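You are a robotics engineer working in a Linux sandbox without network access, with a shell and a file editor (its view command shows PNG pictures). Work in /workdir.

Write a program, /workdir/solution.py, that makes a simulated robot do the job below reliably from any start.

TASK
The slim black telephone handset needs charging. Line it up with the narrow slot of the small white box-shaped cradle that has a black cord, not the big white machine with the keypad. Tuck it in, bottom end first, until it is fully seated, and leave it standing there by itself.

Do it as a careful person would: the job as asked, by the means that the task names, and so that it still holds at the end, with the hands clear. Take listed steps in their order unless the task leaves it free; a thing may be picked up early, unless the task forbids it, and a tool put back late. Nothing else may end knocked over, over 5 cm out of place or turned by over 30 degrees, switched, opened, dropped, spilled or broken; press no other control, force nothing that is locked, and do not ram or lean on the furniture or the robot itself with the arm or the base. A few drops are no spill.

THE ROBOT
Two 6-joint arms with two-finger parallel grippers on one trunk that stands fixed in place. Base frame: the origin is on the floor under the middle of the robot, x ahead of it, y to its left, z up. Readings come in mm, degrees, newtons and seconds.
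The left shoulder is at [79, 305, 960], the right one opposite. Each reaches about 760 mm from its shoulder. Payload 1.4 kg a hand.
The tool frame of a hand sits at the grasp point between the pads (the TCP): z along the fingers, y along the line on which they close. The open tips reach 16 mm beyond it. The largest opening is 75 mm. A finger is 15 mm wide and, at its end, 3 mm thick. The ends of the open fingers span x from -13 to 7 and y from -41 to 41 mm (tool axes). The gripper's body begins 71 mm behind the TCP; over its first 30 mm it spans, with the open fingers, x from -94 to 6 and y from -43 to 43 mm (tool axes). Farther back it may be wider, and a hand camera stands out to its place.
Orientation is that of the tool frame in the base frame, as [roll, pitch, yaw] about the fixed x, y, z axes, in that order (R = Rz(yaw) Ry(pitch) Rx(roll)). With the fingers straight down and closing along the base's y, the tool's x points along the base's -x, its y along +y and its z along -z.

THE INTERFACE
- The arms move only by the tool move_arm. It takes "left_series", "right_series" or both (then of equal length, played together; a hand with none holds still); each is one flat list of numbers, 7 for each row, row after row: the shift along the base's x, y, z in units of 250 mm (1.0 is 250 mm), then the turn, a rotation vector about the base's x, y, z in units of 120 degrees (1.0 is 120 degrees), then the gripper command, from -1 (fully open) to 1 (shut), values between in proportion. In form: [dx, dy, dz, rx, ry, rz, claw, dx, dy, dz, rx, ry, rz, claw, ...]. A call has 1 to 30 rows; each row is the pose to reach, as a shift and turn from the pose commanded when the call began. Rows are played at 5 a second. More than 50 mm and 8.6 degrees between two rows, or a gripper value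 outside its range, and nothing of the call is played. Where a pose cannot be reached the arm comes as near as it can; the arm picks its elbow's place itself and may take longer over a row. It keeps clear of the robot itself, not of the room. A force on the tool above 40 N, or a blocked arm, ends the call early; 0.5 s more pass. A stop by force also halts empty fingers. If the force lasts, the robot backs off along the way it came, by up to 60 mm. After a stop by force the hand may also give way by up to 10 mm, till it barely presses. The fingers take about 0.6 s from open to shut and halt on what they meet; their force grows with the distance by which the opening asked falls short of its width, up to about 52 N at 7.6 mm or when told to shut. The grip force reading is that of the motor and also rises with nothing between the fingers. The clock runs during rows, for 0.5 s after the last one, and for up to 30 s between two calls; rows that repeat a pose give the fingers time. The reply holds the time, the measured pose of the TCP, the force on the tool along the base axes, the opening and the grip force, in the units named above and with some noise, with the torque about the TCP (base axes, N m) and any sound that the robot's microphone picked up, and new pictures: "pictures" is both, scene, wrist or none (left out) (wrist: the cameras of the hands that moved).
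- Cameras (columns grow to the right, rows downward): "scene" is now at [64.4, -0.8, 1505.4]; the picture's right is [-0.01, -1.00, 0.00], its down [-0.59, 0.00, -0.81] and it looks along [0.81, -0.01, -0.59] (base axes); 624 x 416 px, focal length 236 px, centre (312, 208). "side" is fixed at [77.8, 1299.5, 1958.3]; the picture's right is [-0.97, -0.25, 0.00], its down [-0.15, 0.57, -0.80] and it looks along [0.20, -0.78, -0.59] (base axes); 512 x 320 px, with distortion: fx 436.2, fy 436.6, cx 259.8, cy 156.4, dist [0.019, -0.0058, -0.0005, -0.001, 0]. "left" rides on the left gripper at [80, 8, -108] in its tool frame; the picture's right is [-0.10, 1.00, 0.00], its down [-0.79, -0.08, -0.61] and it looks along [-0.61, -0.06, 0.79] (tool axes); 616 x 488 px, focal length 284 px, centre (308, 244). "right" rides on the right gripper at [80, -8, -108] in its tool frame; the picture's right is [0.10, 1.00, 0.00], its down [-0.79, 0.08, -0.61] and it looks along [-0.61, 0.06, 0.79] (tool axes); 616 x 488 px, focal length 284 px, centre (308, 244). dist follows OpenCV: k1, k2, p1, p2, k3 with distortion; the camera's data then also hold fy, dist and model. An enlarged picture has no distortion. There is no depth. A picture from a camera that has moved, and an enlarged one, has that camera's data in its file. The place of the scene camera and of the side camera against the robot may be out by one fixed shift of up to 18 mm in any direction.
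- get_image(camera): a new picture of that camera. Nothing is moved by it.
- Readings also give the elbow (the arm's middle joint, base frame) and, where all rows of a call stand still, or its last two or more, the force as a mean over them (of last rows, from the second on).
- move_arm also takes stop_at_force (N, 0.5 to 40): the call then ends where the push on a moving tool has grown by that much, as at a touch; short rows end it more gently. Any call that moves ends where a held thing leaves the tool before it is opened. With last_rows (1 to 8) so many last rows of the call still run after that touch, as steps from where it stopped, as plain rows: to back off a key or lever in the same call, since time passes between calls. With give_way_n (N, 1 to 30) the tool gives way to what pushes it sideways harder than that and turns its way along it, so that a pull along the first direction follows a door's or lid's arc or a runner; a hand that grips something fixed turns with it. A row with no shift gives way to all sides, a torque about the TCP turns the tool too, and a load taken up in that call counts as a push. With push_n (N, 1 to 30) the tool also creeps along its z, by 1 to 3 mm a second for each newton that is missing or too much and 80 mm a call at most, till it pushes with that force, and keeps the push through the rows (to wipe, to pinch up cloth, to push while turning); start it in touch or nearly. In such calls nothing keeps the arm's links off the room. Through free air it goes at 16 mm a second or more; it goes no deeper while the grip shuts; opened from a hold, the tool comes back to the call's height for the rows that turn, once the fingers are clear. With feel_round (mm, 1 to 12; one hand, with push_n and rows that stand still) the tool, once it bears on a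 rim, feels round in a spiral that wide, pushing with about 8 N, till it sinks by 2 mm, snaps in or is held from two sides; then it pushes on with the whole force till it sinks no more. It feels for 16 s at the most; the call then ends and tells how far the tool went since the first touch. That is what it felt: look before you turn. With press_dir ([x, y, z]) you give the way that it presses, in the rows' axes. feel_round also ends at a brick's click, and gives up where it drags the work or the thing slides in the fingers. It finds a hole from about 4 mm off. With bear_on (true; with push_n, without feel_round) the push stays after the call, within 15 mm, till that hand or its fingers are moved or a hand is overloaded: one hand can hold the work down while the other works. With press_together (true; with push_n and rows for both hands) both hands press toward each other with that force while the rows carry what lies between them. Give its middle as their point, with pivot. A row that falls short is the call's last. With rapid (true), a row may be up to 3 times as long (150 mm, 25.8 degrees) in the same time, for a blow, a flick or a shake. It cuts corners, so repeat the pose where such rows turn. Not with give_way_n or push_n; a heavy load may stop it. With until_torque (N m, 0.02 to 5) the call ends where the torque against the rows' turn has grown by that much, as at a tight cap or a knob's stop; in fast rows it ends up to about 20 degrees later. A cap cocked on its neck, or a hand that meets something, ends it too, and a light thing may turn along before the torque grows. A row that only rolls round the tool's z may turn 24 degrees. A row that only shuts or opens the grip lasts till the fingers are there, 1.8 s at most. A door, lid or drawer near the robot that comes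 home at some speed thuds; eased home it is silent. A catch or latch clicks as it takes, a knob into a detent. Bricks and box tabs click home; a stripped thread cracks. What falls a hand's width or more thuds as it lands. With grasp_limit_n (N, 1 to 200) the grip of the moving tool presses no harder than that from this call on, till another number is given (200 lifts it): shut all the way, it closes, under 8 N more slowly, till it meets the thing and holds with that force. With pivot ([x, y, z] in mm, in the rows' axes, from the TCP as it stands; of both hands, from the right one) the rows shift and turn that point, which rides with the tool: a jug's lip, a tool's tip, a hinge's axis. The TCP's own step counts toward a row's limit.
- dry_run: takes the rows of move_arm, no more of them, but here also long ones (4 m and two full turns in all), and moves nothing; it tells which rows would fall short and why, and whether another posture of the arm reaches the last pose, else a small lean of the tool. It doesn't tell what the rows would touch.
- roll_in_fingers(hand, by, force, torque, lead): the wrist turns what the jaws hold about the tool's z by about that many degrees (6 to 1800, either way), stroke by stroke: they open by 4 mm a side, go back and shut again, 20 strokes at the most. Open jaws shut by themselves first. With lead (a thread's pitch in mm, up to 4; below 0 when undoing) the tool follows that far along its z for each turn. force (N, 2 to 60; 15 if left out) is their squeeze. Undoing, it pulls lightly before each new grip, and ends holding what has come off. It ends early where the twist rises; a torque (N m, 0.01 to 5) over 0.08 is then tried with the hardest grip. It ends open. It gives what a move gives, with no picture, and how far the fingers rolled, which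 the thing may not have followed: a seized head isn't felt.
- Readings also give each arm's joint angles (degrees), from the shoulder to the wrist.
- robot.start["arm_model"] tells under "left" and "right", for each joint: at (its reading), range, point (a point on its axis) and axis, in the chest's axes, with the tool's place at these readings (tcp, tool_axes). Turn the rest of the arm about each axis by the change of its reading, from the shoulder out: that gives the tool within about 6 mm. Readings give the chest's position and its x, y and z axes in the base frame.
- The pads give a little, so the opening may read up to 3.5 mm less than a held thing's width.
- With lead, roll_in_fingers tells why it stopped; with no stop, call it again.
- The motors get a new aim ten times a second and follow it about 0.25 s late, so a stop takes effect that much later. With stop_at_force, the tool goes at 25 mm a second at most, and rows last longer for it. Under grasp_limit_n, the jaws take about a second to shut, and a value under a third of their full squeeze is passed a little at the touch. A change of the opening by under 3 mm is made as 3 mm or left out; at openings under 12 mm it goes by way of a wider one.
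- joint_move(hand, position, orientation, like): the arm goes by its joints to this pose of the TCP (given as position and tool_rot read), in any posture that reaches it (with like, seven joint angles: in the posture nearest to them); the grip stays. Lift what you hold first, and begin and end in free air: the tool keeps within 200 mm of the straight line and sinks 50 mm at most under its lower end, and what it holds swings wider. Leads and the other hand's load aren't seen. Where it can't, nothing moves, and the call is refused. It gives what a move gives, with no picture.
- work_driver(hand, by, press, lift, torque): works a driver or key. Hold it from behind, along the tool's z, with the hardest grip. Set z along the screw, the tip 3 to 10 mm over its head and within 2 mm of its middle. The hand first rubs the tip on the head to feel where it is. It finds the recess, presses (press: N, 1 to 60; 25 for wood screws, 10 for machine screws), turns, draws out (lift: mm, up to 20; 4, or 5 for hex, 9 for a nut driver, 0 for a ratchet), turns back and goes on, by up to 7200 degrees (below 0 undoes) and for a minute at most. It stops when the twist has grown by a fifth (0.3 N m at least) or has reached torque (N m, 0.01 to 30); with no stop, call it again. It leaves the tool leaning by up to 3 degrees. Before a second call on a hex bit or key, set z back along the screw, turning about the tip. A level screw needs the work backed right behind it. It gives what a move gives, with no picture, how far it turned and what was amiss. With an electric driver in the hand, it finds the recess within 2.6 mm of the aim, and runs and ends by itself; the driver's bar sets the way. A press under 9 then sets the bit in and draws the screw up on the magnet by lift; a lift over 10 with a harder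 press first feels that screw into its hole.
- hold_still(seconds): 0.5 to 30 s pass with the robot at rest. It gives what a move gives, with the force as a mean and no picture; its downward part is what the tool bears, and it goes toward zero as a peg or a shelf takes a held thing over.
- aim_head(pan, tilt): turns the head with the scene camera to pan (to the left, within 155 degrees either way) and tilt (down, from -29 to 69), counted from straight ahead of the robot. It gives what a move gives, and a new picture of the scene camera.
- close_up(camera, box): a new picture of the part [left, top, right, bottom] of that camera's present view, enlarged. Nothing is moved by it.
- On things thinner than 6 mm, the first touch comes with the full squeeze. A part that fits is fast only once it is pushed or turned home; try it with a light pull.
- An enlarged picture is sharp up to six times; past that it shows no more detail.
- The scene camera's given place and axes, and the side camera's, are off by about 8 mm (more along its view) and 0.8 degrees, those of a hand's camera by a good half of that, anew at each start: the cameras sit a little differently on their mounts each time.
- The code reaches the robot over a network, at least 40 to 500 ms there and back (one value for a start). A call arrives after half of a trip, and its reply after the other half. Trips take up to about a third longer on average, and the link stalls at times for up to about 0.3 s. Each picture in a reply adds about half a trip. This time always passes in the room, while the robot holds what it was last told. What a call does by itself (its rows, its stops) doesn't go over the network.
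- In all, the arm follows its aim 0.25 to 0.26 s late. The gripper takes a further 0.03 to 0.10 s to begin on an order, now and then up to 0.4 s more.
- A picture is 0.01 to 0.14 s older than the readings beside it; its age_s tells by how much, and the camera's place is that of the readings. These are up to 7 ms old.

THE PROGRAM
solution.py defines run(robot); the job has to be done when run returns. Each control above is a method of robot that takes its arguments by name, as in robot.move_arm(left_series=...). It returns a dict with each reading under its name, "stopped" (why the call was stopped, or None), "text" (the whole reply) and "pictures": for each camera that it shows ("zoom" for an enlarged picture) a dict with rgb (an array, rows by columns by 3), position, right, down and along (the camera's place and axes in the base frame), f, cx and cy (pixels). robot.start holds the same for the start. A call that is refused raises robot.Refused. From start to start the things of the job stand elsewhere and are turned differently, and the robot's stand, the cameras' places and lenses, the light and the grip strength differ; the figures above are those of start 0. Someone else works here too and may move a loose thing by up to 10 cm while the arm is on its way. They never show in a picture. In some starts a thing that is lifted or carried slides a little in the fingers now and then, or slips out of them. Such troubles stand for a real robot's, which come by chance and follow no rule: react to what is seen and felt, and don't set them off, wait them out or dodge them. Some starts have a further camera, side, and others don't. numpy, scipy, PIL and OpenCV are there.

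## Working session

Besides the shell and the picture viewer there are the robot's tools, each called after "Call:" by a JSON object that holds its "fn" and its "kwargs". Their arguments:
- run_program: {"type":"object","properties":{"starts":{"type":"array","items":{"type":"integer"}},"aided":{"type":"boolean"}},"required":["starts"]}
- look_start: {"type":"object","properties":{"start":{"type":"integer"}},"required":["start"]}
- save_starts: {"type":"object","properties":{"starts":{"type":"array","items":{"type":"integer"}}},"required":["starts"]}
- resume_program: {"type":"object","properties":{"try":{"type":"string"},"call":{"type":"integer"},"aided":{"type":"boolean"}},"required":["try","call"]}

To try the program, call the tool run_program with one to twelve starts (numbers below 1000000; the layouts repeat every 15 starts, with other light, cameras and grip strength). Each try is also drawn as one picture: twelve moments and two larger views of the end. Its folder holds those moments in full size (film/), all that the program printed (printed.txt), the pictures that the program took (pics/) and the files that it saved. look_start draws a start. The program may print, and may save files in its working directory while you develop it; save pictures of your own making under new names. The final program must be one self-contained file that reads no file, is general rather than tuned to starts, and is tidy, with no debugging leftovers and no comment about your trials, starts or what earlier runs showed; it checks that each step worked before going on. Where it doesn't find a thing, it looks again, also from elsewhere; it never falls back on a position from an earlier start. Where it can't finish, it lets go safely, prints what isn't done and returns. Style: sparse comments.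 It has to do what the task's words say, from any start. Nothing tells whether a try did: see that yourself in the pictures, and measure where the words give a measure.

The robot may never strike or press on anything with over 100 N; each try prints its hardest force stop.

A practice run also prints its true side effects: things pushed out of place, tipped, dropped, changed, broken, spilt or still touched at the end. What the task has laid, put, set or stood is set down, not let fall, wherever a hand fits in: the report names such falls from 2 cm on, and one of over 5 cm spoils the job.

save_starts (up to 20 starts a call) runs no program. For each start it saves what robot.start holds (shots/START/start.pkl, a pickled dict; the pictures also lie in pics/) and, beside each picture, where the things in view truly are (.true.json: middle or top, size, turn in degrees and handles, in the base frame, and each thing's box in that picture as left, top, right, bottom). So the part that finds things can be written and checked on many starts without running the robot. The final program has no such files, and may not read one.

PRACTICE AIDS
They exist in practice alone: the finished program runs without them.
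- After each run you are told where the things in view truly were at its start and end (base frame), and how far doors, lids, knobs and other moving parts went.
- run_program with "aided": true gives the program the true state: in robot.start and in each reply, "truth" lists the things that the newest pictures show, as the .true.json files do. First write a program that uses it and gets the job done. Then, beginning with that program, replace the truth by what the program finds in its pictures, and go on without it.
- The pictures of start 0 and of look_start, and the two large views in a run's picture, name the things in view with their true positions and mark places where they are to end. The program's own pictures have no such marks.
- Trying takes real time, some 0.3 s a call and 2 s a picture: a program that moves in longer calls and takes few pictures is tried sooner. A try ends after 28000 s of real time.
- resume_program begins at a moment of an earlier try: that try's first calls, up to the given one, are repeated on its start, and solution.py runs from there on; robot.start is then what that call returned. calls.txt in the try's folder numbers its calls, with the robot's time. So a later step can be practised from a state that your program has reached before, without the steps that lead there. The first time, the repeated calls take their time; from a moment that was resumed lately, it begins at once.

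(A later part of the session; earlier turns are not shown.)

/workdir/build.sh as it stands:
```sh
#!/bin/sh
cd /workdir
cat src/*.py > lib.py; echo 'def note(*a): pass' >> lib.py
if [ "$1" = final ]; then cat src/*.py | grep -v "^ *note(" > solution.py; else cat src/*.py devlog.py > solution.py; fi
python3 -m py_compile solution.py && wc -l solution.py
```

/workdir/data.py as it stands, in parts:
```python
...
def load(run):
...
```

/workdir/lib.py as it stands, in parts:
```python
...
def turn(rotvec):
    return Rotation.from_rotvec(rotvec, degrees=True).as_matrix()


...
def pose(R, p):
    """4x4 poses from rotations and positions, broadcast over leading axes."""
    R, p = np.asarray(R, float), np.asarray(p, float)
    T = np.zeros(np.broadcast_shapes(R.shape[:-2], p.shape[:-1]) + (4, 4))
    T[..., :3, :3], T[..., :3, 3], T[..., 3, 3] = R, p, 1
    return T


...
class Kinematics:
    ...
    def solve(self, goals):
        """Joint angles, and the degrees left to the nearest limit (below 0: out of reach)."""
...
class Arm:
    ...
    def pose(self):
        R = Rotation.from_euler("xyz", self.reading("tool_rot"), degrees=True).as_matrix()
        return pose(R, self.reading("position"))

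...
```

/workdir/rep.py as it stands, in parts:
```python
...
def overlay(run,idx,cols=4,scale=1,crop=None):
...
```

```bash
cd /workdir && cat rep.py devlog.py t12.py t13.py data.py vis.py; ls runs shots
```

```text
import sys
from vis import *
from lib import *
import lib
from data import pose as dpose
np.set_printoptions(suppress=True,precision=1,linewidth=200)
def fmt(x):
    if isinstance(x,np.ndarray) and x.shape==(4,4):
        R=x[:3,:3]; y=heading(R[:,0]); w=rotvec(R@yawed(-y)[:3,:3])
        return '<%.1f %.1f %.1f y%.0f t%.1f,%.1f>'%(*x[:3,3],y,w[0],w[1])
    if isinstance(x,(float,np.floating)): return '%.2f'%x
    if isinstance(x,(list,tuple)): return '['+' '.join(fmt(v) for v in x)+']'
    return str(x)
def truth(L,i):
    h=c=None
    for e in L[i::-1]:
        h=h or tr(e); c=c or tr(e,'phone cradle')
        if h and c: return h,c
    return h,c
def report(run,moves=False,a=0,b=9999,skip=()):
    L=load(run); N=pickle.load(open(run+'/notes.pkl','rb'))
    for i,e in enumerate(L):
        if not a<=i<=b: continue
        if moves and e['call']=='move_arm':
            k=[k for k in e['kw'] if 'series' in k][0]; side=k.split('_')[0]; r=np.reshape(e['kw'][k],(-1,7))
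            print(f"  {i} t{e['clock']:.0f} {side[0]} d{r[-1,:3]*250} w{r[-1,3:6]*120} n{len(r)} -> {np.array(e[side+'_position'])} g{e[side+'_grip_width']} {e['stopped'] or ''}")
        for n in N:
            if n[0]==i and n[1] not in skip:
                h,c=truth(L,i); s=''
                if h and n[1] in('survey','refit'): s=f" TRUE H{h['centre']} y{h['yaw']}"+(f" C{c['centre']} y{c['yaw']}" if n[1]=='survey' else '')
                if h and n[1]=='measure':
                    rel=at(inv(tposeC(c)),np.array(h['centre'])); s=f" TRUE t{h['tilt']} y{h['yaw']-c['yaw']} err{at(n[2],[0,0,90])-rel}"
                print(i,' '.join(fmt(x) for x in n[1:]),s)
    print('end clock',[e['clock'] for e in L if 'clock' in e][-1])
def pics(run,idx,cols=4,scale=.75):
    L=load(run); ims=[]
    for i in idx:
        for p in L[i]['pictures'].values():
            im=(255*(pic(p)['rgb']/255.)**.7).astype('uint8').copy(); cv2.putText(im,str(i),(5,25),0,.9,(255,255,0),2); ims.append(im)
    sheet(ims,cols=cols,scale=scale)
def overlay(run,idx,cols=4,scale=1,crop=None):
    L=load(run); N=pickle.load(open(run+'/notes.pkl','rb')); ims=[]
    for i in idx:
        p=list(L[i]['pictures'].values())[0]; v=View(pic(p)); items=[]
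        for n in N:
            if n[0]==i:
                if n[1]=='refit': items.append((HANDSET,n[2]))
                if n[1]=='locate': items.append((HANDSET if n[3] else CRADLE,n[4]))
                if n[1]=='cradle_view': items.append((CRADLE,n[3]))
        im=(255*(v.rgb/255.)**.65).astype('uint8').copy()
        for S,T in items:
            P,_,W,_=S.outline(T[None],v.eye,3)
            for u,w in v.project(P[0][S.seen(v,T,(),3)&(W[0]>.3)]): cv2.circle(im,(int((u-.5)*16),int((w-.5)*16)),14,(0,255,0),-1,cv2.LINE_AA,4)
        if crop: im=im[crop[1]:crop[3],crop[0]:crop[2]].copy()
        cv2.putText(im,str(i),(5,25),0,.9,(255,255,0),2); ims.append(im)
    sheet(ims,cols=cols,scale=scale)
if __name__=='__main__':
    A=sys.argv; report(A[1],len(A)>2 and A[2]=='m',*map(int,A[3:5]))

import pickle as _pk, traceback as _tb, time as _tm
_LOG=[]; _NOTES=[]
def note(*a):
    _NOTES.append((len(_LOG)-1,)+tuple(x.copy() if isinstance(x,np.ndarray) else x for x in a))
class _Spy:
    def __init__(s,robot):
        s._r=robot; s.Refused=robot.Refused; s.start=robot.start; s._note('start',{},robot.start)
    def _note(s,name,kw,r):
        e={k:v for k,v in r.items() if k!='pictures'}
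        e['call']=name; e['kw']=kw
        e['pictures']={c:{k:v for k,v in p.items() if k!='rgb'} for c,p in r.get('pictures',{}).items()}
        _LOG.append(e)
    def __getattr__(s,name):
        f=getattr(s._r,name)
        def g(**kw):
            r=f(**kw); s._note(name,kw,r); return r
        return g
_run=run
def run(robot):
    del _LOG[:],_NOTES[:]
    spy=_Spy(robot)
    try: _run(spy)
    finally:
        _pk.dump(_LOG,open('log.pkl','wb')); _pk.dump(_NOTES,open('notes.pkl','wb'))
from vis import *
import lib,time
from lib import *
lib.note=lambda *a: print('   ',str(a).replace('np.float64','').replace('array',''))
np.set_printoptions(suppress=True,precision=0)
class R: pass
for k in range(15):
    s=pickle.load(open(f'shots/{k}/start.pkl','rb')); r=R(); r.start=s
    import json
    t={}
    for f in glob.glob(f'shots/{k}/**/*.true.json',recursive=True):
        j=json.load(open(f)); j=j if isinstance(j,list) else j.get('things',j)
        for x in j: t[x['name']]=x
    job=Job(r); job.handset=tposeH(t['telephone handset']); job.cradle=tposeC(t['phone cradle'])
    t0=time.time(); print(k,job.handset[:2,3],t['telephone handset']['yaw'],job.cradle[:2,3])
    job.plan(); t1=time.time(); job.choose_stations(); 
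print(t1-t0,time.time()-t1)
from vis import *
import lib,time,json
from lib import *
class R: pass
def truth(k):
    t={}
    for f in glob.glob(f'shots/{k}/**/*.true.json',recursive=True):
        j=json.load(open(f)); j=j if isinstance(j,list) else j.get('things',j)
        for x in j: t[x['name']]=x
    return t
def mkjob(k):
    s=pickle.load(open(f'shots/{k}/start.pkl','rb')); r=R(); r.start=s; t=truth(k)
    job=Job(r); job.handset=tposeH(t['telephone handset']); job.cradle=tposeC(t['phone cradle']); return job
if __name__=='__main__':
  for k in (1,3,5,8,11):
    self=mkjob(k); self.plan()
    arm, target = self.helper, at(self.cradle, RIM * UP)
    sides=range(60,171,10); rises=(18,24,30,38,46,54)
    options = np.array(list(itertools.product(sides, rises, (330,380,440,500,560),(-36,-18,0,18,36), (14, 22))), float)
    side, rise, distance, swing, nod = options.T
    sights = np.array([pointing(arm.sign * a, -b)[:, 2] for a, b in zip(side, rise)])
    Rm = np.array([pointing(a, b) for a, b in zip(arm.sign * side + 180 + swing, rise + nod)])
    tools = pose(Rm, target + distance[:, None] * sights - Rm @ LENS)
    room = arm.room(tools); top = self.over_slot(LIFT)
    working = self.hand.skeleton(np.array([top, self.over_slot(FLOOR), backed(top, 70)])).reshape(-1, 3)
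    ok=(room>6)&(tools[:,2,3]>1120)
    cl=np.zeros(len(ok)); 
    for i in np.flatnonzero(ok): cl[i]=norm(arm.skeleton(tools[i, None])[0, :, None] - working, axis=-1).min()*(gap(working, target, at(tools[i], LENS)).min()>45 or -1)
    print('layout',k,self.hand.side,'   sides',list(sides))
    for r in rises:
        print(r,' '.join('%9s'%('%d/%d'%(c[np.argmax(abs(c))],distance[m][np.argmax(abs(c))]) if (c:=cl[m]).any() else '-') for a in sides for m in [(side==a)&(rise==r)]))
import pickle,glob,os,re,numpy as np
from PIL import Image
from scipy.spatial.transform import Rotation as Rot
def load(run):
    log=pickle.load(open(f'{run}/log.pkl','rb'))
    files={}
    for f in sorted(glob.glob(f'{run}/pics/*.png')):
        m=re.match(r'(\d+)_(\w+)\.png',os.path.basename(f))
        files.setdefault(m.group(2),[]).append(f)
    for e in log:
        for c,p in e['pictures'].items():
            p['file']=files[c].pop(0) if files.get(c) else None
    return log
def pic(p):
    p=dict(p); p['rgb']=np.asarray(Image.open(p['file']).convert('RGB')); return p
def tr(e,n='telephone handset'):
    for t in e.get('truth',[]):
        if t['name']==n: return t
def pose(e,side): return np.array(e[side+'_position']),Rot.from_euler('xyz',e[side+'_tool_rot'],degrees=True).as_matrix()
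from data import *
import cv2
def draw(view,items,gamma=0.7):
    im=(255*(view.rgb/255.)**gamma).astype('uint8').copy()
    for shape,T,col in items:
        P,_,W,_=shape.outline(T[None],view.eye,3)
        for u,v in view.project(P[0][W[0]>0.3]):
            cv2.circle(im,(int((u-.5)*16),int((v-.5)*16)),14,col,-1,cv2.LINE_AA,4)
    return im
def sheet(ims,out='/tmp/m.png',cols=3,scale=1):
    h=max(i.shape[0] for i in ims);w=max(i.shape[1] for i in ims)
    W=np.zeros((h*((len(ims)+cols-1)//cols),w*cols,3),'uint8')
    for k,i in enumerate(ims): W[h*(k//cols):h*(k//cols)+i.shape[0],w*(k%cols):w*(k%cols)+i.shape[1]]=i
    Image.fromarray(cv2.resize(W,None,fx=scale,fy=scale,interpolation=cv2.INTER_AREA)).save(out)
def tposeH(t):
    T=np.eye(4);T[:3,:3]=Rot.from_euler('z',t['yaw'],degrees=True).as_matrix();T[:3,3]=np.array(t['centre'])-[0,0,90];return T
def tposeC(t):
    T=np.eye(4);T[:3,:3]=Rot.from_euler('z',t['yaw'],degrees=True).as_matrix();T[:3,3]=np.array(t['centre'])-[0,0,20];return T
runs:
002_start3
002_start6
003_start4
004_start0
004_start1
004_start2
004_start3
004_start5
004_start6
005_start5
006_start10
006_start11
006_start12
006_start13
006_start14
006_start7
006_start8
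006_start9
007_start20
007_start23
007_start30

shots:
0
1
10
11
12
13
14
15
16
17
18
19
2
3
4
5
6
7
8
9
```

```bash
cd /workdir && ./build.sh && python3 rep.py runs/007_start23 m | cut -c1-220 | head -150
```

```text
864 solution.py
4 locate scene True <609.8 120.5 899.8 y-13 t0.4,1.0> 0.98 0.63 
5 locate scene False <545.3 -58.8 900.0 y0 t0.7,-0.2> 0.98 0.97 
5 survey <595.6 117.2 915.0 y-13 t0.0,0.0> <532.8 -57.4 915.0 y0 t0.0,0.0>  TRUE H[616.0, 120.0, 1005.0] y-13.0 C[550.0, -60.0, 935.0] y0.0
5 plan left [0.00 0.00 36.86 20.00] 
  6 t11 l d[0. 0. 0.] w[0. 0. 0.] n1 -> [ 236.1  463.  1034.6] g74.9 
  7 t14 l d[ 93.9   0.  165.4] w[ -0.3 -50.1  -0.5] n11 -> [ 329.8  463.7 1196.1] g74.9 
  8 t17 l d[ 172.8 -324.6  -26.1] w[  0.3   4.1 -13.2] n13 -> [ 502.4  138.6 1177.1] g74.9 
  9 t19 l d[  0.2   0.5 -36.6] w[0.8 1.5 0. ] n4 -> [ 505.   137.6 1133.3] g74.9 
10 refit <618.1 115.2 910.9 y-12 t0.0,6.4> 0.99 0.94  TRUE H[616.0, 120.0, 1005.0] y-13.0
  11 t24 l d[ 86.2 -13.5 -50.8] w[ -5.9 -25.6   0.9] n14 -> [ 588.3  123.3 1088.4] g74.9 
  12 t24 l d[ 2.9  0.8 -5.9] w[0.2 0.7 0.1] n1 -> [ 589.8  124.6 1085.4] g74.9 
13 refit <635.5 107.5 920.3 y-7 t-2.3,-0.6> 0.99 0.99  TRUE H[616.0, 120.0, 1005.0] y-13.0
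  14 t28 l d[ 44.3 -11.9 -35.2] w[0.1 0.5 5.1] n5 -> [ 634.5  115.8 1047.5] g74.9 
  15 t28 l d[-0.4 -3.1  2.7] w[-0.5 -0.7  0.1] n1 -> [ 634.8  112.8 1050.4] g74.9 
16 refit <645.0 106.0 934.4 y-172 t-2.7,-0.7> 0.86 0.83  TRUE H[616.0, 120.0, 1005.0] y-13.0
  17 t33 l d[ 8.6 -0.8 13.9] w[  -0.1   -0.2 -165. ] n30 -> [ 638.2  109.1 1057.2] g74.9 
  18 t35 l d[5.2 2.9 7.1] w[   0.6   -0.3 -101.3] n30 -> [ 635.7  109.2 1051.6] g74.9 
  19 t36 l d[ 7.7  2.8 12.7] w[  -0.1   -0.6 -100.6] n30 -> [ 634.2  109.5 1050.9] g74.9 
20 refit <607.6 114.1 923.7 y3 t-0.7,4.3> 0.93 0.97  TRUE H[617.0, 125.0, 1006.0] y-13.0
  21 t44 l d[-16.8   6.1   2.5] w[ 0.4 -0.1 75. ] n30 -> [ 617.   117.9 1058.4] g74.9 
  22 t45 l d[ 0.4 -2.3 -5. ] w[-0.1  0.8  0.7] n1 -> [ 617.1  117.1 1051.3] g74.9 
23 refit <619.8 113.7 919.4 y1 t-2.4,2.0> 0.99 0.99  TRUE H[616.0, 120.0, 1005.0] y-13.0
  24 t48 l d[0. 0. 0.] w[0. 0. 0.] n5 -> [ 617.5  116.1 1053.1] g27.4 
  25 t50 l d[ 0.  0. 85.] w[0. 0. 0.] n8 -> [ 614.4  117.2 1124. ] g27.4 
  26 t51 l d[ 3.1 -1.1 14.1] w[-1.  -2.1 -0.1] n2 -> [ 617.7  116.5 1136.5] g27.4 
  27 t55 l d[ -84.9 -173.9   -6.5] w[-0.2 -0.6 -3.5] n13 -> [ 534.4  -58.6 1133.3] g27.4 
27 stations [115.  25. 490. -32.] [160.  21. 560.  32.] 9.87 13.62 45.00 
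  28 t57 r d[  0.    0.  115.5] w[0. 0. 0.] n6 -> [ 396.5 -301.7  997.6] g74.9 
  29 t60 r d[  0.    0.  202.4] w[  0.1 -50.    0. ] n11 -> [ 397.7 -300.8 1196.4] g74.9 
  30 t62 r d[ 59.9 -86.1 -42.5] w[ 0.5 -1.3 32.9] n10 -> [ 456.7 -387.1 1161.1] g74.9 
33 locate right False <564.1 -53.5 930.6 y0 t1.0,-2.1> 0.97 0.97 
33 rough <564.1 -53.5 930.6 y0 t1.0,-2.1> <544.4 -45.9 1009.8 y-2 t2.3,-1.7> 0.85 
  34 t66 l d[ 15.7  -5.9 -14.7] w[-0.1  0.6  0.7] n3 -> [ 546.7  -66.  1117.8] g27.4 
  35 t67 l d[2.8 0.6 0.9] w[-0.   0.4  0.1] n1 -> [ 550.7  -64.9 1120. ] g27.4 
  36 t68 l d[-1.2 -0.5 -1.3] w[-0.2  0.1 -0.2] n1 -> [ 551.7  -66.6 1111.7] g27.4 
  37 t69 l d[-2.2  1.2  7. ] w[-0.4 -0.6 -0.4] n1 -> [ 550.8  -66.  1114.1] g27.4 
38 cradle_view scene <544.6 -58.7 900.7 y-0 t1.3,-0.7> 0.63 
40 locate scene False <541.9 -58.6 904.7 y-0 t0.4,-0.7> 0.55 0.68 
41 locate scene False <451.9 -177.6 914.0 y160 t0.6,-0.1> 0.57 0.71 
42 locate scene False <670.0 54.6 908.8 y45 t0.2,-1.2> 0.20 0.94 
43 cradle_view right <563.3 -54.9 931.4 y-0 t0.9,-2.2> 0.97 
  44 t78 r d[-332.5  256.8   -4.3] w[ 1.9 -1.7 19.3] n19 -> [ 124.2 -130.2 1154. ] g74.9 
47 locate right False <535.5 -34.0 905.9 y0 t1.7,2.2> 0.99 0.98 
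48 cradle_view right <535.5 -34.0 906.1 y0 t1.7,2.2> 1.00 
48 measure <-4.8 -0.3 59.8 y-1 t2.7,1.3> <0.6 -0.4 60.4 y0 t0.1,0.3> [1.00 0.94] 2 False  TRUE t3 y-2.0 err[0.2 0.4 0.6]
  49 t83 l d[  1.9   6.5 -10.6] w[-2.7 -1.3  1.5] n3 -> [ 552.3  -60.7 1100.6] g27.4 
  50 t84 l d[0.2 1.  2.9] w[-0.6 -0.6  0.7] n1 -> [ 552.4  -60.3 1103. ] g27.4 
51 cradle_view right <535.5 -34.1 906.0 y0 t1.8,2.1> 0.98 
  52 t89 r d[ 333.5 -256.8   -0.3] w[ -3.1   2.6 -19.1] n19 -> [ 458.6 -385.6 1156.9] g74.9 
55 locate right False <576.2 -41.0 917.5 y178 t-8.8,-2.5> 0.77 0.91 
56 cradle_view right <566.7 -51.5 928.5 y-1 t-0.7,-2.8> 0.91 
56 measure <0.1 -1.9 49.3 y-1 t-0.8,1.5> <0.1 -1.3 48.5 y0 t-0.3,-0.1> [0.96 0.99] 2 False  TRUE t1 y0.0 err[2.6 1.3 1.3]
  57 t93 l d[-3.6  0.2 -0.3] w[ 0.8 -1.5  0.6] n2 -> [ 551.   -57.7 1103.5] g27.4 
  58 t94 l d[-2.1 -2.5 -0.5] w[ 0.1  0.1 -0.2] n1 -> [ 548.2  -60.5 1103.5] g27.4 
59 cradle_view right <563.9 -54.4 931.2 y-0 t1.0,-2.2> 0.96 
  60 t100 r d[-334.4  255.4   -0.1] w[ 2.7 -2.  18.3] n19 -> [ 123.4 -131.9 1153.6] g74.9 
63 locate right False <535.4 -33.6 905.4 y-180 t1.8,2.1> 0.91 0.89 
64 cradle_view right <535.4 -33.6 905.4 y0 t1.9,2.1> 0.99 
64 measure <1.5 1.9 48.5 y1 t0.2,-1.5> <-0.3 -0.2 49.5 y0 t0.0,-0.2> [1.00 0.95] 2 False  TRUE t2 y0.0 err[0.1 0.5 0.5]
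  65 t104 l d[ 1.9 -1.4  0.5] w[-0.2  1.5 -0.5] n2 -> [ 547.   -59.2 1120.4] g27.4 
  66 t106 l d[  3.   -2.7 -16.6] w[ 0.8  1.4 -0.6] n3 -> [ 548.8  -62.1 1105.9] g27.4 
  67 t107 l d[ 1.2  0.2 -2.1] w[0.1 0.2 0. ] n1 -> [ 550.   -62.3 1102. ] g27.4 
  68 t108 l d[0.  0.4 1.8] w[-0.1 -0.4  0.2] n1 -> [ 550.   -62.6 1102.4] g27.4 
69 cradle_view right <535.1 -33.7 905.5 y0 t1.8,2.2> 0.99 
  70 t112 r d[ 334.2 -255.    -0.1] w[ -2.5   2.1 -18.6] n19 -> [ 458.  -384.9 1156.3] g74.9 
73 locate right False <578.2 -40.4 915.7 y-3 t-10.8,-3.0> 0.76 0.92 
74 cradle_view right <573.4 -45.0 922.7 y-3 t-3.7,-3.9> 0.82 
74 measure <-4.7 -3.1 48.7 y-2 t-2.0,6.2> <-0.7 -0.6 47.6 y-0 t0.1,0.3> [0.94 0.75] 2 False  TRUE t1 y-1.0 err[7.1 3.  1.1]
  75 t118 l d[-9.4 -1.4  1.1] w[ 2.1 -6.2  1.7] n6 -> [ 543.8  -67.  1085.8] g27.4 
  76 t119 l d[-3.1  3.  17.1] w[-1.  -1.6  0.4] n3 -> [ 541.5  -64.7 1103.1] g27.4 
77 cradle_view right <564.5 -54.2 930.7 y0 t1.0,-2.1> 0.96 
  78 t124 r d[-333.8  254.8    0.4] w[ 2.4 -2.3 18.9] n19 -> [ 124.4 -132.3 1153.7] g74.9 
81 locate right False <545.6 -28.8 902.2 y98 t5.7,-5.1> 0.64 0.83 
82 locate right False <535.7 -33.7 905.9 y-180 t1.8,2.1> 0.91 0.88 
83 cradle_view right <535.6 -33.9 906.0 y0 t1.7,2.1> 0.99 
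83 measure <5.1 1.3 49.8 y1 t2.2,-6.4> <1.7 -0.7 49.2 y-0 t-0.0,-0.4> [1.00 0.95] 2 False  TRUE t8 y1.0 err[0.1 0.8 0.2]
  84 t130 l d[9.4 3.8 0.1] w[-2.2  6.4 -1. ] n6 -> [ 547.8  -57.3 1117.9] g27.4 
  85 t132 l d[  3.   -3.5 -14.7] w[ 0.5  1.6 -0.8] n2 -> [ 550.3  -60.2 1106.4] g27.4 
  86 t132 l d[ 0.5 -0.6 -3.2] w[ 0.3  0.3 -0.5] n1 -> [ 551.1  -61.4 1103.1] g27.4 
87 cradle_view right <536.2 -33.7 905.8 y-0 t1.8,2.0> 0.99 
  88 t138 r d[ 333.3 -254.6    0. ] w[ -2.4   2.4 -19. ] n19 -> [ 457.3 -384.7 1157.1] g74.9 
91 locate right False <575.8 -15.1 910.8 y87 t0.8,-3.9> 0.61 0.82 
92 locate right False <589.4 -30.4 911.6 y171 t-8.9,-6.8> 0.70 0.94 
93 locate right False <586.3 -75.3 909.8 y102 t2.9,1.1> 0.44 0.49 
93 setback the cradle can't be seen from two sides 
  94 t144 r d[-117.3    4.7   42.9] w[ -0.1   0.7 -33.1] n7 -> [ 344.1 -383.9 1199.4] g74.9 
  95 t145 l d[ 0.   0.  36.2] w[0. 0. 0.] n4 -> [ 550.4  -59.5 1137. ] g27.4 
  96 t148 l d[ 67.1 175.6   1.1] w[2.6 0.8 1.9] n12 -> [ 620.4  111.4 1123.8] g27.4 
  97 t149 l d[-2.9  4.7 14.3] w[-0.3 -1.9 -0.4] n1 -> [ 618.5  117.3 1137.7] g27.4 
  98 t150 l d[-1.  -1.2 -6. ] w[ 0.3 -0.1  0. ] n2 -> [ 617.4  116.  1132.2] g27.4 
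  99 t151 l d[ 0.1  0.1 -6. ] w[-0.  -0.1  0.3] n2 -> [ 617.6  115.9 1126. ] g27.4 
  100 t152 l d[-0.1  0.2 -6. ] w[0.1 0.1 0.2] n2 -> [ 618.   116.1 1119.9] g27.4 
  101 t154 l d[-0.5  0.  -6. ] w[0.1 0.1 0.2] n2 -> [ 617.3  116.5 1114. ] g27.4 
  102 t155 l d[ 0.2 -0.4 -6. ] w[-0.1 -0.2  0.2] n2 -> [ 617.4  116.9 1107.5] g27.4 
  103 t156 l d[ 0.1 -0.8 -6. ] w[-0.3 -0.  -0.3] n2 -> [ 617.1  116.9 1101.8] g27.4 
  104 t157 l d[ 0.4 -0.8 -6. ] w[-0.1  0.2 -0.3] n2 -> [ 616.9  116.7 1098.7] g27.4 
  105 t158 l d[ 0.6 -0.6 -6. ] w[-0.   0.2 -0.2] n2 -> [ 617.3  116.9 1091.5] g27.4 
  106 t159 l d[ 0.2 -0.8 -6. ] w[ 0.  -0.1  0.1] n2 -> [ 617.1  115.2 1084.6] g27.4 
  107 t160 l d[ 0.4  0.9 -6. ] w[-0.  -0.2  0.2] n2 -> [ 617.6  115.4 1078.5] g27.4 
  108 t161 l d[-0.1  0.7 -6. ] w[0.1 0.  0.1] n2 -> [ 617.5  116.3 1073. ] g27.4 
  109 t162 l d[ 0.  -0.2 -6. ] w[0.2 0.1 0.1] n2 -> [ 617.5  116.1 1070.6] g27.4 
  110 t163 l d[ 0.  0. -6.] w[ 0.2  0.2 -0. ] n1 -> [ 617.2  116.  1066.8] g27.4 
  111 t164 l d[ 0.3  0.1 -6. ] w[ 0.   0.2 -0.1] n2 -> [ 616.8  116.3 1061.1] g27.4 
  112 t166 l d[ 0.7 -0.2 -6. ] w[ 0.   0.1 -0.1] n2 -> [ 617.2  116.7 1056.5] g27.4 
  113 t167 l d[ 0.3 -0.6 -6. ] w[ 0.1  0.2 -0. ] n2 -> [ 617.1  116.1 1053.1] g27.4 
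  114 t168 l d[ 0.4  0.  -6. ] w[ 0.1  0.3 -0. ] n2 -> [ 618.   115.7 1053.2] g27.4 
  115 t169 l d[-0.5  0.4 -6. ] w[ 0.3  0.8 -0.1] n2 -> [ 619.3  116.5 1053. ] g27.4 
  116 t170 l d[0.  0.  7.1] w[0. 0. 0.] n2 -> [ 618.   117.3 1053. ] g27.4 
  117 t172 l d[0. 0. 0.] w[0. 0. 0.] n5 -> [ 618.4  116.4 1055.1] g74.9 
  118 t174 l d[-54.9  -3.4  45. ] w[0. 0. 0.] n8 -> [ 568.7  111.5 1101.1] g74.9 
  119 t176 l d[-30.   -1.7  70. ] w[0. 0. 0.] n4 -> [ 538.   109.9 1164.8] g74.9 
  120 t179 l d[-198.   270.1   35.2] w[-0.7 20.4 -3.3] n12 -> [ 336.2  380.1 1208.8] g74.9 
124 locate scene True <611.4 123.7 897.9 y1 t0.3,0.4> 0.98 0.68 
125 locate scene False <545.5 -58.8 900.2 y0 t1.0,-0.2> 0.98 0.97 
125 survey <595.4 120.0 915.0 y1 t0.0,0.0> <533.2 -57.5 915.0 y0 t0.0,0.0>  TRUE H[616.0, 123.0, 1005.0] y2.0 C[551.0, -60.0, 935.0] y0.0
125 plan left [0.00 0.00 36.47 20.00] 
  126 t189 l d[ 163.7 -261.5  -38.8] w[ 0.5  5.8 -0.1] n11 -> [ 487.8  138.8 1176.7] g74.9 
  127 t191 l d[ 12.1 -20.2 -36.2] w[0.8 1.1 0.7] n5 -> [ 501.1  118.7 1132.1] g74.9 
128 refit <633.2 119.4 908.9 y3 t-1.4,4.4> 0.97 0.97  TRUE H[616.0, 123.0, 1005.0] y2.0
129 locate left True <617.7 119.2 913.8 y3 t-1.5,5.6> 1.00 0.93 
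129 plan left [0.00 0.00 36.47 20.00] 
  130 t195 l d[ 0.   0.  17.9] w[0. 0. 0.] n1 -> [ 498.6  119.4 1152.2] g74.9 
  131 t196 l d[ 36.5  -1.6 -13.6] w[-0.  -5.3  2. ] n4 -> [ 534.9  114.6 1133.9] g74.9 
132 refit <631.0 120.1 911.7 y4 t-1.8,2.6> 0.99 0.95  TRUE H[616.0, 123.0, 1005.0] y2.0
  133 t200 l d[ 59.7   6.9 -49.9] w[  1.1 -20.7   0.4] n11 -> [ 596.1  121.5 1081.4] g74.9 
134 refit <663.4 115.6 928.2 y-163 t-2.6,-1.4> 0.87 0.87  TRUE H[616.0, 123.0, 1005.0] y2.0
end clock 200.4
```

```bash
cd /workdir && python3 -c "
import rep
rep.overlay('runs/007_start23',[10,13,16,23,32,33,46,47],cols=4,scale=.8)"
```

```text
(no output)
```

View /tmp/m.png

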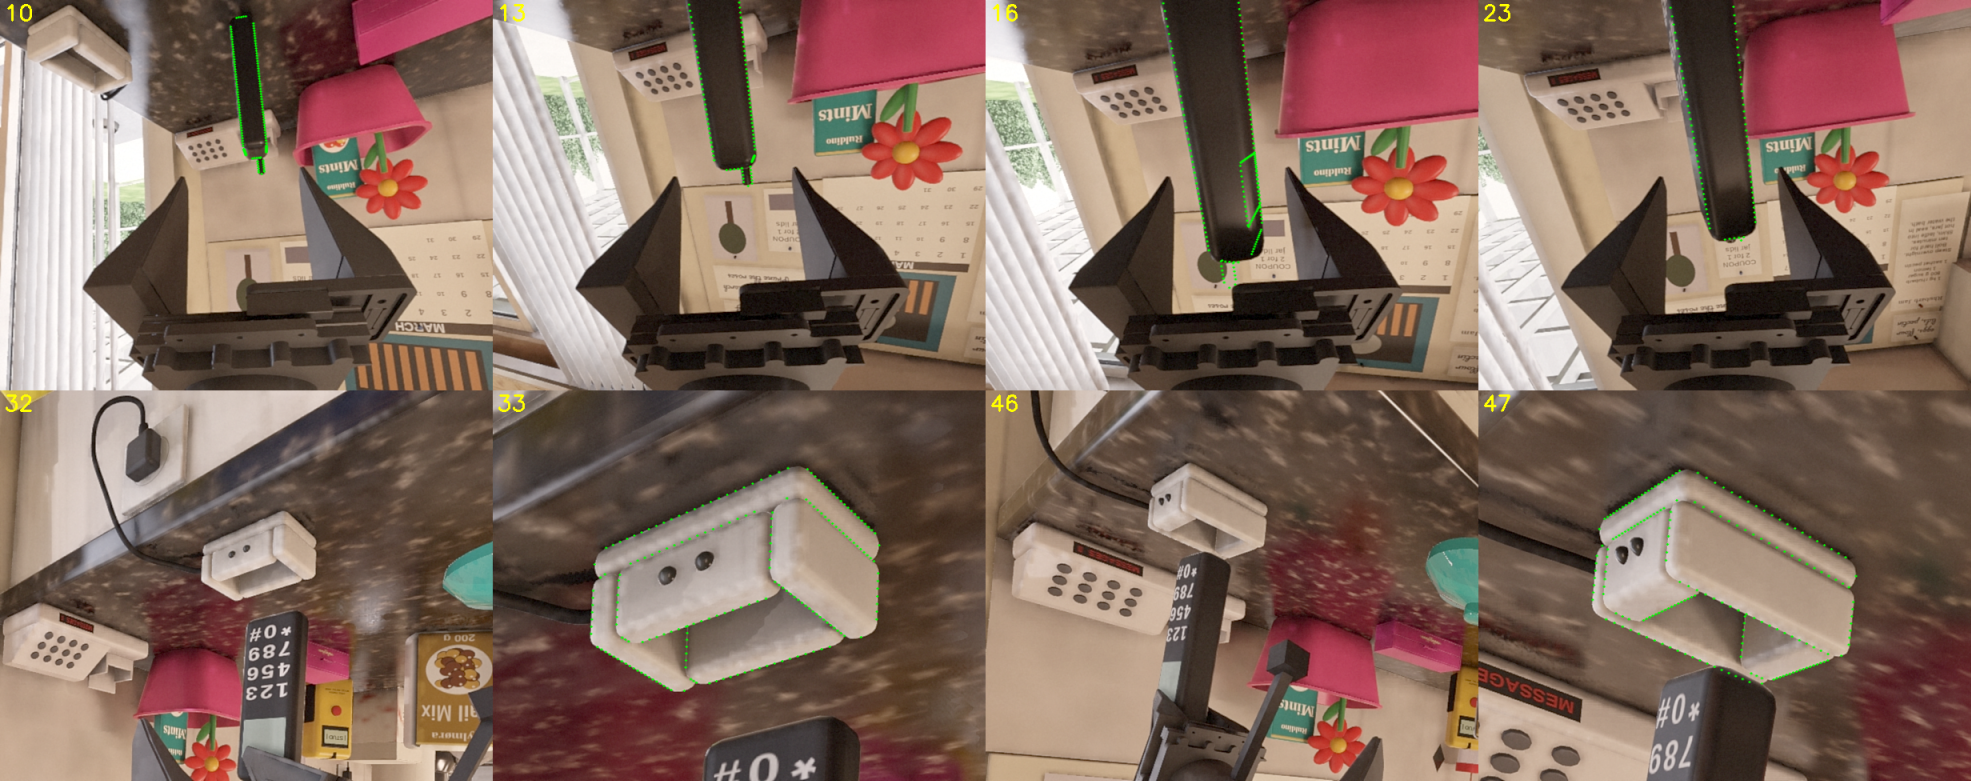

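```bash
cd /workdir && cat > t14.py <<'E'
import sys
from vis import *
from lib import *
np.set_printoptions(suppress=True,precision=2,linewidth=220,floatmode='fixed',sign=' ')
run,side,a,b=sys.argv[1],sys.argv[2],int(sys.argv[3]),int(sys.argv[4])
L=load(run); K=Kinematics(L[0],side)
def P(e): return pose(Rotation.from_euler('xyz',e[side+'_tool_rot'],degrees=True).as_matrix(),e[side+'_position'])
C=P(L[0]); qc0=K.solve(C[None])[0][0]; q0=np.array(L[0][side+'_joint angles'])[K.used]
for i,e in enumerate(L):
    if e['call']=='move_arm':
        mine=side+'_series' in e['kw']
        if mine:
            r=np.reshape(e['kw'][side+'_series'],(-1,7))[-1]
            C=pose(turn(r[3:6]*120)@C[:3,:3],C[:3,3]+r[:3]*250)
        M=P(e); qc=K.solve(C[None])[0][0]; q=np.array(e[side+'_joint angles'])[K.used]; qm=K.solve(M[None])[0][0]
        if a<=i<=b: print(i,'*' if mine else ' ','dq cmd',qc-qc0,'dq got',q-q0,'err',qm-qc,'xyz',np.round(M[:3,3]-C[:3,3],1))
        qc0,q0=qc,q
E
python3 t14.py runs/007_start23 left 25 116 | sed 's/  */ /g'; python3 - <<'E'
import pickle
L=pickle.load(open('/workdir/runs/007_start23/log.pkl','rb'))
print(L[65]['text']); print(L[0]['arm_model']['left'])
E
```

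```text
25 * dq cmd [ 0.89 -21.29 34.71 -54.94 5.62 -40.14] dq got [ 0.00 2.60 -22.20 21.80 0.00 0.00] err [ -6.43 -17.10 21.80 -4.36 -51.27 -18.14] xyz [-26.70 -2.60 -40.20]
26 * dq cmd [-0.19 -1.19 -1.06 6.09 -0.87 6.20] dq got [ 0.00 0.50 -2.30 0.20 -0.10 0.00] err [ -6.36 -15.50 20.59 -10.30 -50.56 -24.38] xyz [-26.50 -2.20 -41.80]
27 * dq cmd [ 17.09 16.63 -33.64 50.72 1.08 38.91] dq got [ 22.30 11.10 -18.10 11.00 16.90 8.80] err [ -1.09 -21.33 36.79 -50.36 -34.79 -54.56] xyz [-24.90 -3.30 -38.50]
28 dq cmd [ 0.00 0.00 0.00 0.00 0.00 0.00] dq got [ 0.10 0.00 0.00 0.00 0.00 0.00] err [ -1.01 -21.34 36.81 -50.38 -34.81 -54.57] xyz [-25.40 -4.00 -38.50]
29 dq cmd [ 0.00 0.00 0.00 0.00 0.00 0.00] dq got [ 0.00 0.00 0.00 0.00 0.00 0.00] err [ -0.99 -21.31 36.74 -50.32 -34.79 -54.56] xyz [-25.50 -4.10 -38.40]
30 dq cmd [ 0.00 0.00 0.00 0.00 0.00 0.00] dq got [ 0.00 0.00 0.00 0.00 0.00 0.00] err [ -0.98 -21.28 36.67 -50.29 -34.79 -54.56] xyz [-25.50 -4.20 -38.40]
34 * dq cmd [ 2.49 -2.06 25.00 -88.56 9.86 -70.18] dq got [-0.50 4.30 -3.90 0.00 0.00 0.30] err [ -3.96 -14.98 7.81 38.19 -44.64 15.92] xyz [-28.30 -4.80 -39.30]
35 * dq cmd [-0.45 0.32 0.00 -0.22 0.00 -0.92] dq got [-0.40 3.10 -6.70 3.80 -0.10 0.00] err [ -3.89 -12.35 1.57 42.03 -44.79 16.88] xyz [-27.10 -4.30 -38.00]
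36 * dq cmd [ 0.11 -1.04 2.20 -3.61 0.00 -1.49] dq got [ 0.10 0.80 -0.10 0.30 0.00 0.60] err [ -3.99 -10.41 -0.94 46.06 -44.80 18.89] xyz [-24.90 -5.40 -45.00]
37 * dq cmd [-0.06 -0.72 -0.08 0.89 0.00 0.75] dq got [-0.10 -1.70 2.90 -1.70 -0.40 -0.20] err [ -3.95 -11.13 1.53 43.67 -45.03 18.01] xyz [-23.70 -6.00 -49.60]
44 dq cmd [ 0.00 0.00 0.00 0.00 0.00 0.00] dq got [ 0.10 0.00 0.00 0.00 0.10 0.00] err [ -3.94 -11.29 1.84 43.49 -45.12 17.99] xyz [-23.90 -6.20 -49.60]
49 * dq cmd [-2.89 -6.45 -0.75 60.54 -5.35 56.98] dq got [ -0.60 -6.00 14.80 -10.00 -0.20 1.30] err [ -1.63 -10.58 16.86 -26.70 -39.94 -37.69] xyz [-24.00 -7.20 -52.50]
50 * dq cmd [ -0.40 8.31 -19.87 16.97 -3.16 7.60] dq got [ 0.00 -0.30 0.60 -0.80 0.50 0.70] err [ -1.17 -19.38 37.56 -44.66 -36.20 -44.62] xyz [-24.10 -7.80 -53.00]
52 dq cmd [ 0.00 0.00 0.00 0.00 0.00 0.00] dq got [ 0.00 -0.10 0.00 0.00 0.00 0.00] err [ -1.17 -19.33 37.42 -44.59 -36.21 -44.57] xyz [-24.00 -7.90 -52.70]
57 * dq cmd [-0.03 2.84 -6.50 13.98 -4.03 18.43] dq got [ 0.40 -1.80 4.40 -4.20 1.70 -1.40] err [ -0.78 -24.07 48.50 -62.84 -30.50 -64.35] xyz [-21.90 -5.40 -52.20]
58 * dq cmd [ 0.31 0.04 0.00 0.00 0.04 0.24] dq got [ 0.40 -0.10 0.30 -0.10 0.30 0.10] err [ -0.63 -24.14 48.58 -62.84 -30.16 -64.58] xyz [-22.50 -5.60 -51.80]
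60 dq cmd [ 0.00 0.00 0.00 0.00 0.00 0.00] dq got [ 0.00 0.00 0.00 0.00 0.00 0.00] err [ -0.66 -24.15 48.57 -62.72 -30.31 -64.58] xyz [-22.60 -5.60 -52.00]
65 * dq cmd [-0.19 -0.04 -0.00 0.00 0.69 -4.83] dq got [-0.10 0.90 -5.70 4.80 -0.50 0.90] err [ -0.61 -23.22 42.95 -58.01 -31.42 -58.79] xyz [-25.70 -3.00 -35.40]
66 * dq cmd [-0.06 1.31 0.00 0.00 -0.61 0.37] dq got [-0.10 0.70 1.20 -0.50 -0.80 0.00] err [ -0.67 -23.83 44.16 -58.62 -31.64 -59.18] xyz [-26.90 -3.20 -33.30]
67 * dq cmd [-0.09 -0.16 0.67 0.00 0.10 -0.50] dq got [-0.20 0.50 -0.40 0.50 -0.50 0.10] err [ -0.75 -23.01 42.69 -57.76 -32.18 -58.50] xyz [-27.00 -3.70 -35.10]
68 * dq cmd [-0.04 0.27 -0.67 0.00 -0.01 0.50] dq got [ 0.00 0.00 0.10 -0.20 0.10 0.00] err [ -0.68 -23.29 43.39 -57.90 -32.10 -59.02] xyz [-27.00 -4.40 -36.50]
70 dq cmd [ 0.00 0.00 0.00 0.00 0.00 0.00] dq got [ 0.00 0.00 0.00 0.00 0.00 0.00] err [ -0.70 -23.41 43.74 -58.18 -32.21 -59.13] xyz [-26.90 -4.40 -37.10]
75 * dq cmd [ 1.18 0.64 0.00 0.00 4.55 -0.26] dq got [ 2.00 -3.30 13.10 -14.50 5.10 -5.30] err [ 0.20 -27.26 56.86 -72.65 -31.50 -64.05] xyz [-23.80 -7.40 -54.20]
76 * dq cmd [ 0.09 -1.43 0.00 -1.40 0.93 -1.91] dq got [ 0.30 -1.70 1.00 -2.00 0.70 -0.90] err [ 0.30 -27.71 58.00 -73.42 -31.83 -63.19] xyz [-23.00 -8.00 -54.00]
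78 dq cmd [ 0.00 0.00 0.00 0.00 0.00 0.00] dq got [ 0.00 -0.10 0.00 0.00 0.00 0.00] err [ 0.32 -27.68 57.93 -73.34 -31.72 -63.14] xyz [-23.10 -7.90 -54.00]
84 * dq cmd [-1.43 -0.79 -0.00 1.40 -5.50 4.14] dq got [ -2.10 3.70 -14.20 16.20 -4.20 6.00] err [ -0.35 -23.20 43.78 -58.55 -30.44 -61.22] xyz [-26.10 -4.40 -39.30]
85 * dq cmd [ 3.24 8.51 3.19 -74.41 12.35 -72.47] dq got [-0.20 1.30 -0.50 0.60 -0.90 0.60] err [ -3.79 -30.36 39.85 16.70 -43.64 11.91] xyz [-26.60 -3.80 -36.10]
86 * dq cmd [ -3.02 -7.23 -2.16 72.34 -10.23 64.06] dq got [-0.20 0.40 -0.40 0.50 -0.90 0.00] err [ -0.98 -22.94 42.01 -55.46 -34.52 -52.27] xyz [-26.30 -4.40 -36.20]
88 dq cmd [ 0.00 0.00 0.00 0.00 0.00 0.00] dq got [ 0.00 0.00 0.10 0.00 0.00 0.00] err [ -0.97 -22.90 42.08 -55.51 -34.42 -52.25] xyz [-26.20 -4.30 -36.90]
94 dq cmd [ 0.00 0.00 0.00 0.00 0.00 0.00] dq got [ 0.00 0.00 0.00 0.00 0.00 0.00] err [ -0.98 -22.72 41.78 -55.20 -34.37 -52.15] xyz [-26.10 -4.20 -37.40]
95 * dq cmd [ 1.24 -11.21 25.16 -59.67 8.53 -45.80] dq got [ -0.10 8.80 -24.90 16.00 -0.10 0.00] err [ -2.29 -3.82 -6.01 19.10 -43.04 -6.52] xyz [-27.00 -2.50 -38.50]
96 * dq cmd [-17.27 -7.94 7.07 15.93 -10.16 10.65] dq got [-20.70 -18.70 35.30 -18.90 -16.30 -10.70] err [ -5.73 -13.55 20.07 -14.46 -49.13 -27.74] xyz [-24.10 -7.20 -52.80]
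97 * dq cmd [ 0.06 -0.86 0.51 -7.15 1.15 -5.97] dq got [-0.70 -2.20 1.90 -1.90 -0.90 -0.70] err [ -6.43 -14.91 21.38 -9.17 -51.20 -22.48] xyz [-23.10 -6.00 -53.20]
98 * dq cmd [ 0.48 1.31 0.94 -10.50 1.69 -8.51] dq got [ 0.20 -0.60 2.10 -1.50 0.10 -0.30] err [ -6.72 -16.84 22.67 -0.26 -52.83 -14.30] xyz [-23.20 -6.10 -52.70]
99 * dq cmd [-0.68 -0.44 -3.16 24.90 -2.89 21.28] dq got [ 0.10 -0.60 2.70 -2.20 0.10 0.00] err [ -6.00 -16.94 28.29 -27.27 -49.80 -35.52] xyz [-23.10 -6.30 -52.90]
100 * dq cmd [-0.21 3.20 -6.56 15.81 -1.07 11.67] dq got [-0.10 -0.40 1.90 -1.70 0.00 0.00] err [ -5.83 -20.45 36.75 -44.67 -48.76 -47.21] xyz [-22.60 -6.30 -53.00]
101 * dq cmd [ -0.01 12.43 -24.74 13.63 -0.13 1.40] dq got [ 0.00 -0.20 1.50 -0.80 0.00 0.00] err [ -5.84 -33.18 63.03 -59.21 -48.69 -48.61] xyz [-22.80 -5.90 -52.90]
102 * dq cmd [-0.02 0.61 -0.26 1.28 -0.25 1.63] dq got [ 0.20 -0.20 1.80 -1.70 0.80 0.00] err [ -5.65 -34.00 65.24 -62.29 -47.65 -50.24] xyz [-22.90 -5.10 -53.40]
103 * dq cmd [-0.00 0.34 -0.00 0.79 -0.64 1.23] dq got [ 0.00 -0.50 2.20 -2.00 -0.20 0.00] err [ -5.67 -34.83 67.45 -65.05 -47.11 -51.45] xyz [-23.30 -4.30 -53.10]
104 * dq cmd [-0.00 0.40 0.00 0.52 -0.47 0.78] dq got [ 0.00 -0.20 1.00 -0.80 -0.10 0.10] err [ -5.67 -35.40 68.42 -66.39 -46.76 -52.18] xyz [-23.90 -3.70 -50.20]
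105 * dq cmd [-0.01 0.45 -0.00 0.33 -0.32 0.58] dq got [-0.20 0.00 1.60 -1.30 -0.40 0.00] err [ -5.82 -35.89 69.89 -67.90 -46.92 -52.78] xyz [-24.10 -2.90 -51.40]
106 * dq cmd [ 0.05 0.49 0.00 0.40 -0.05 0.98] dq got [ 0.20 0.00 1.30 -1.30 0.00 0.00] err [ -5.70 -36.34 71.31 -69.64 -46.82 -53.71] xyz [-24.50 -3.80 -52.30]
107 * dq cmd [-0.10 0.48 0.00 0.32 -0.03 0.97] dq got [ 0.00 -0.10 1.80 -1.80 0.10 0.10] err [ -5.63 -36.91 73.01 -71.78 -46.71 -54.57] xyz [-24.40 -4.50 -52.40]
108 * dq cmd [-0.05 0.48 0.00 0.30 0.02 0.67] dq got [-0.10 -0.20 1.70 -1.60 -0.10 0.00] err [ -5.68 -37.60 74.66 -73.65 -46.81 -55.27] xyz [-24.40 -4.30 -51.90]
109 * dq cmd [ 0.02 0.52 0.00 0.28 0.06 0.58] dq got [ 0.00 0.00 0.50 -0.80 0.20 0.00] err [ -5.65 -38.12 75.28 -74.62 -46.70 -55.84] xyz [-24.40 -4.30 -48.30]
110 * dq cmd [ 0.00 0.50 0.00 0.24 -0.02 0.43] dq got [ 0.10 0.00 0.90 -0.80 0.20 -0.10] err [ -5.57 -38.61 76.12 -75.66 -46.49 -56.35] xyz [-24.70 -4.40 -46.10]
111 * dq cmd [-0.04 0.47 0.00 0.21 -0.20 0.46] dq got [-0.10 0.00 1.20 -1.00 -0.20 0.10] err [ -5.55 -39.12 77.38 -77.00 -46.33 -56.77] xyz [-25.40 -4.20 -45.80]
112 * dq cmd [-0.02 0.51 0.00 -0.03 -0.13 0.34] dq got [ 0.00 0.00 1.10 -1.20 0.00 -0.10] err [ -5.62 -39.62 78.51 -78.25 -46.37 -57.17] xyz [-25.70 -3.60 -44.40]
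113 * dq cmd [ 0.03 0.52 0.00 0.22 -0.09 0.51] dq got [ 0.00 0.00 0.80 -1.00 0.00 0.00] err [ -5.56 -40.10 79.29 -79.40 -46.18 -57.70] xyz [-26.10 -3.60 -41.80]
114 * dq cmd [-0.04 0.51 0.00 0.24 -0.15 0.43] dq got [ 0.00 0.00 0.40 -1.00 0.00 0.00] err [ -5.51 -40.62 79.73 -80.63 -45.97 -58.11] xyz [-25.60 -4.00 -35.70]
115 * dq cmd [-0.03 0.48 0.00 0.65 -0.18 0.24] dq got [-0.10 0.10 0.30 -0.60 -0.10 0.00] err [ -5.64 -41.00 79.83 -81.74 -45.94 -58.34] xyz [-23.80 -3.60 -29.90]
116 * dq cmd [ 0.01 -0.59 0.00 -0.22 0.11 -0.78] dq got [ 0.00 0.00 -0.50 1.30 0.10 0.00] err [ -5.65 -40.44 79.33 -80.29 -46.00 -57.59] xyz [-25.10 -2.80 -37.00]
clock: 104.4
left_position: [547.0, -59.2, 1120.4]
left_tool_rot: [-169.0, 72.2, -167.3]
left_contact_force: [5.1, -5.5, 2.6]
left_moment: [0.04, 0.04, 0.04]
left_grip_width: 27.4
left_grasp_force: 58.0
left_joint angles: [46.5, 40.1, 0.0, 44.8, 30.1, 134.8, 21.7]
left_elbow: [191.0, 161.9, 1161.9]
right_position: [123.4, -131.9, 1153.9]
right_tool_rot: [179.3, 53.2, -128.9]
right_contact_force: [0.8, -0.2, -2.7]
right_moment: [0.04, 0.01, 0.09]
right_grip_width: 74.9
right_grasp_force: 0.2
right_joint angles: [91.2, -39.8, 0.0, 98.9, 74.9, 120.3, 26.5]
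right_elbow: [63.0, -449.0, 1163.1]
left joints allow a turn about the tool's z of: [140.0, -90.0]
chest position: [-0.2, -0.3, 960.1]
chest axes: [[1.0, 0.0, 0.0], [0.0, 1.0, 0.0], [0.0, 0.0, 1.0]]
head pan, tilt: [-3.0, 44.1]
{'at': [-36.22, 1.36, 0.0, 90.77, 87.67, 90.47, -35.92], 'range': [[-148.0, 173.0], [-88.0, 118.0], [0.0, 0.0], [2.0, 175.0], [-88.0, 88.0], [2.0, 178.0], [-118.0, 118.0]], 'point': [[60.0, 300.0, -40.9], [76.1, 311.8, 0.0], [76.1, 311.8, 0.0], [81.2, 315.5, 263.9], [280.5, 461.5, 314.8], [312.6, 485.0, 240.9], [280.6, 462.0, 205.5]], 'axis': [[0.0, 0.0, -1.0], [-0.5909, 0.8067, 0.0], [0.0, 0.0, 0.0], [-0.5909, 0.8067, 0.0], [-0.5909, 0.8067, 0.0], [0.8067, 0.5909, 0.0034], [0.0021, -0.0086, 1.0]], 'slides': [False, False, False, False, False, False, False], 'tcp': [236.4, 462.9, 74.6], 'tool_axes': [[-1.0, -0.0053, 0.0021], [-0.0053, 1.0, 0.0086], [-0.0021, 0.0086, -1.0]]}
```

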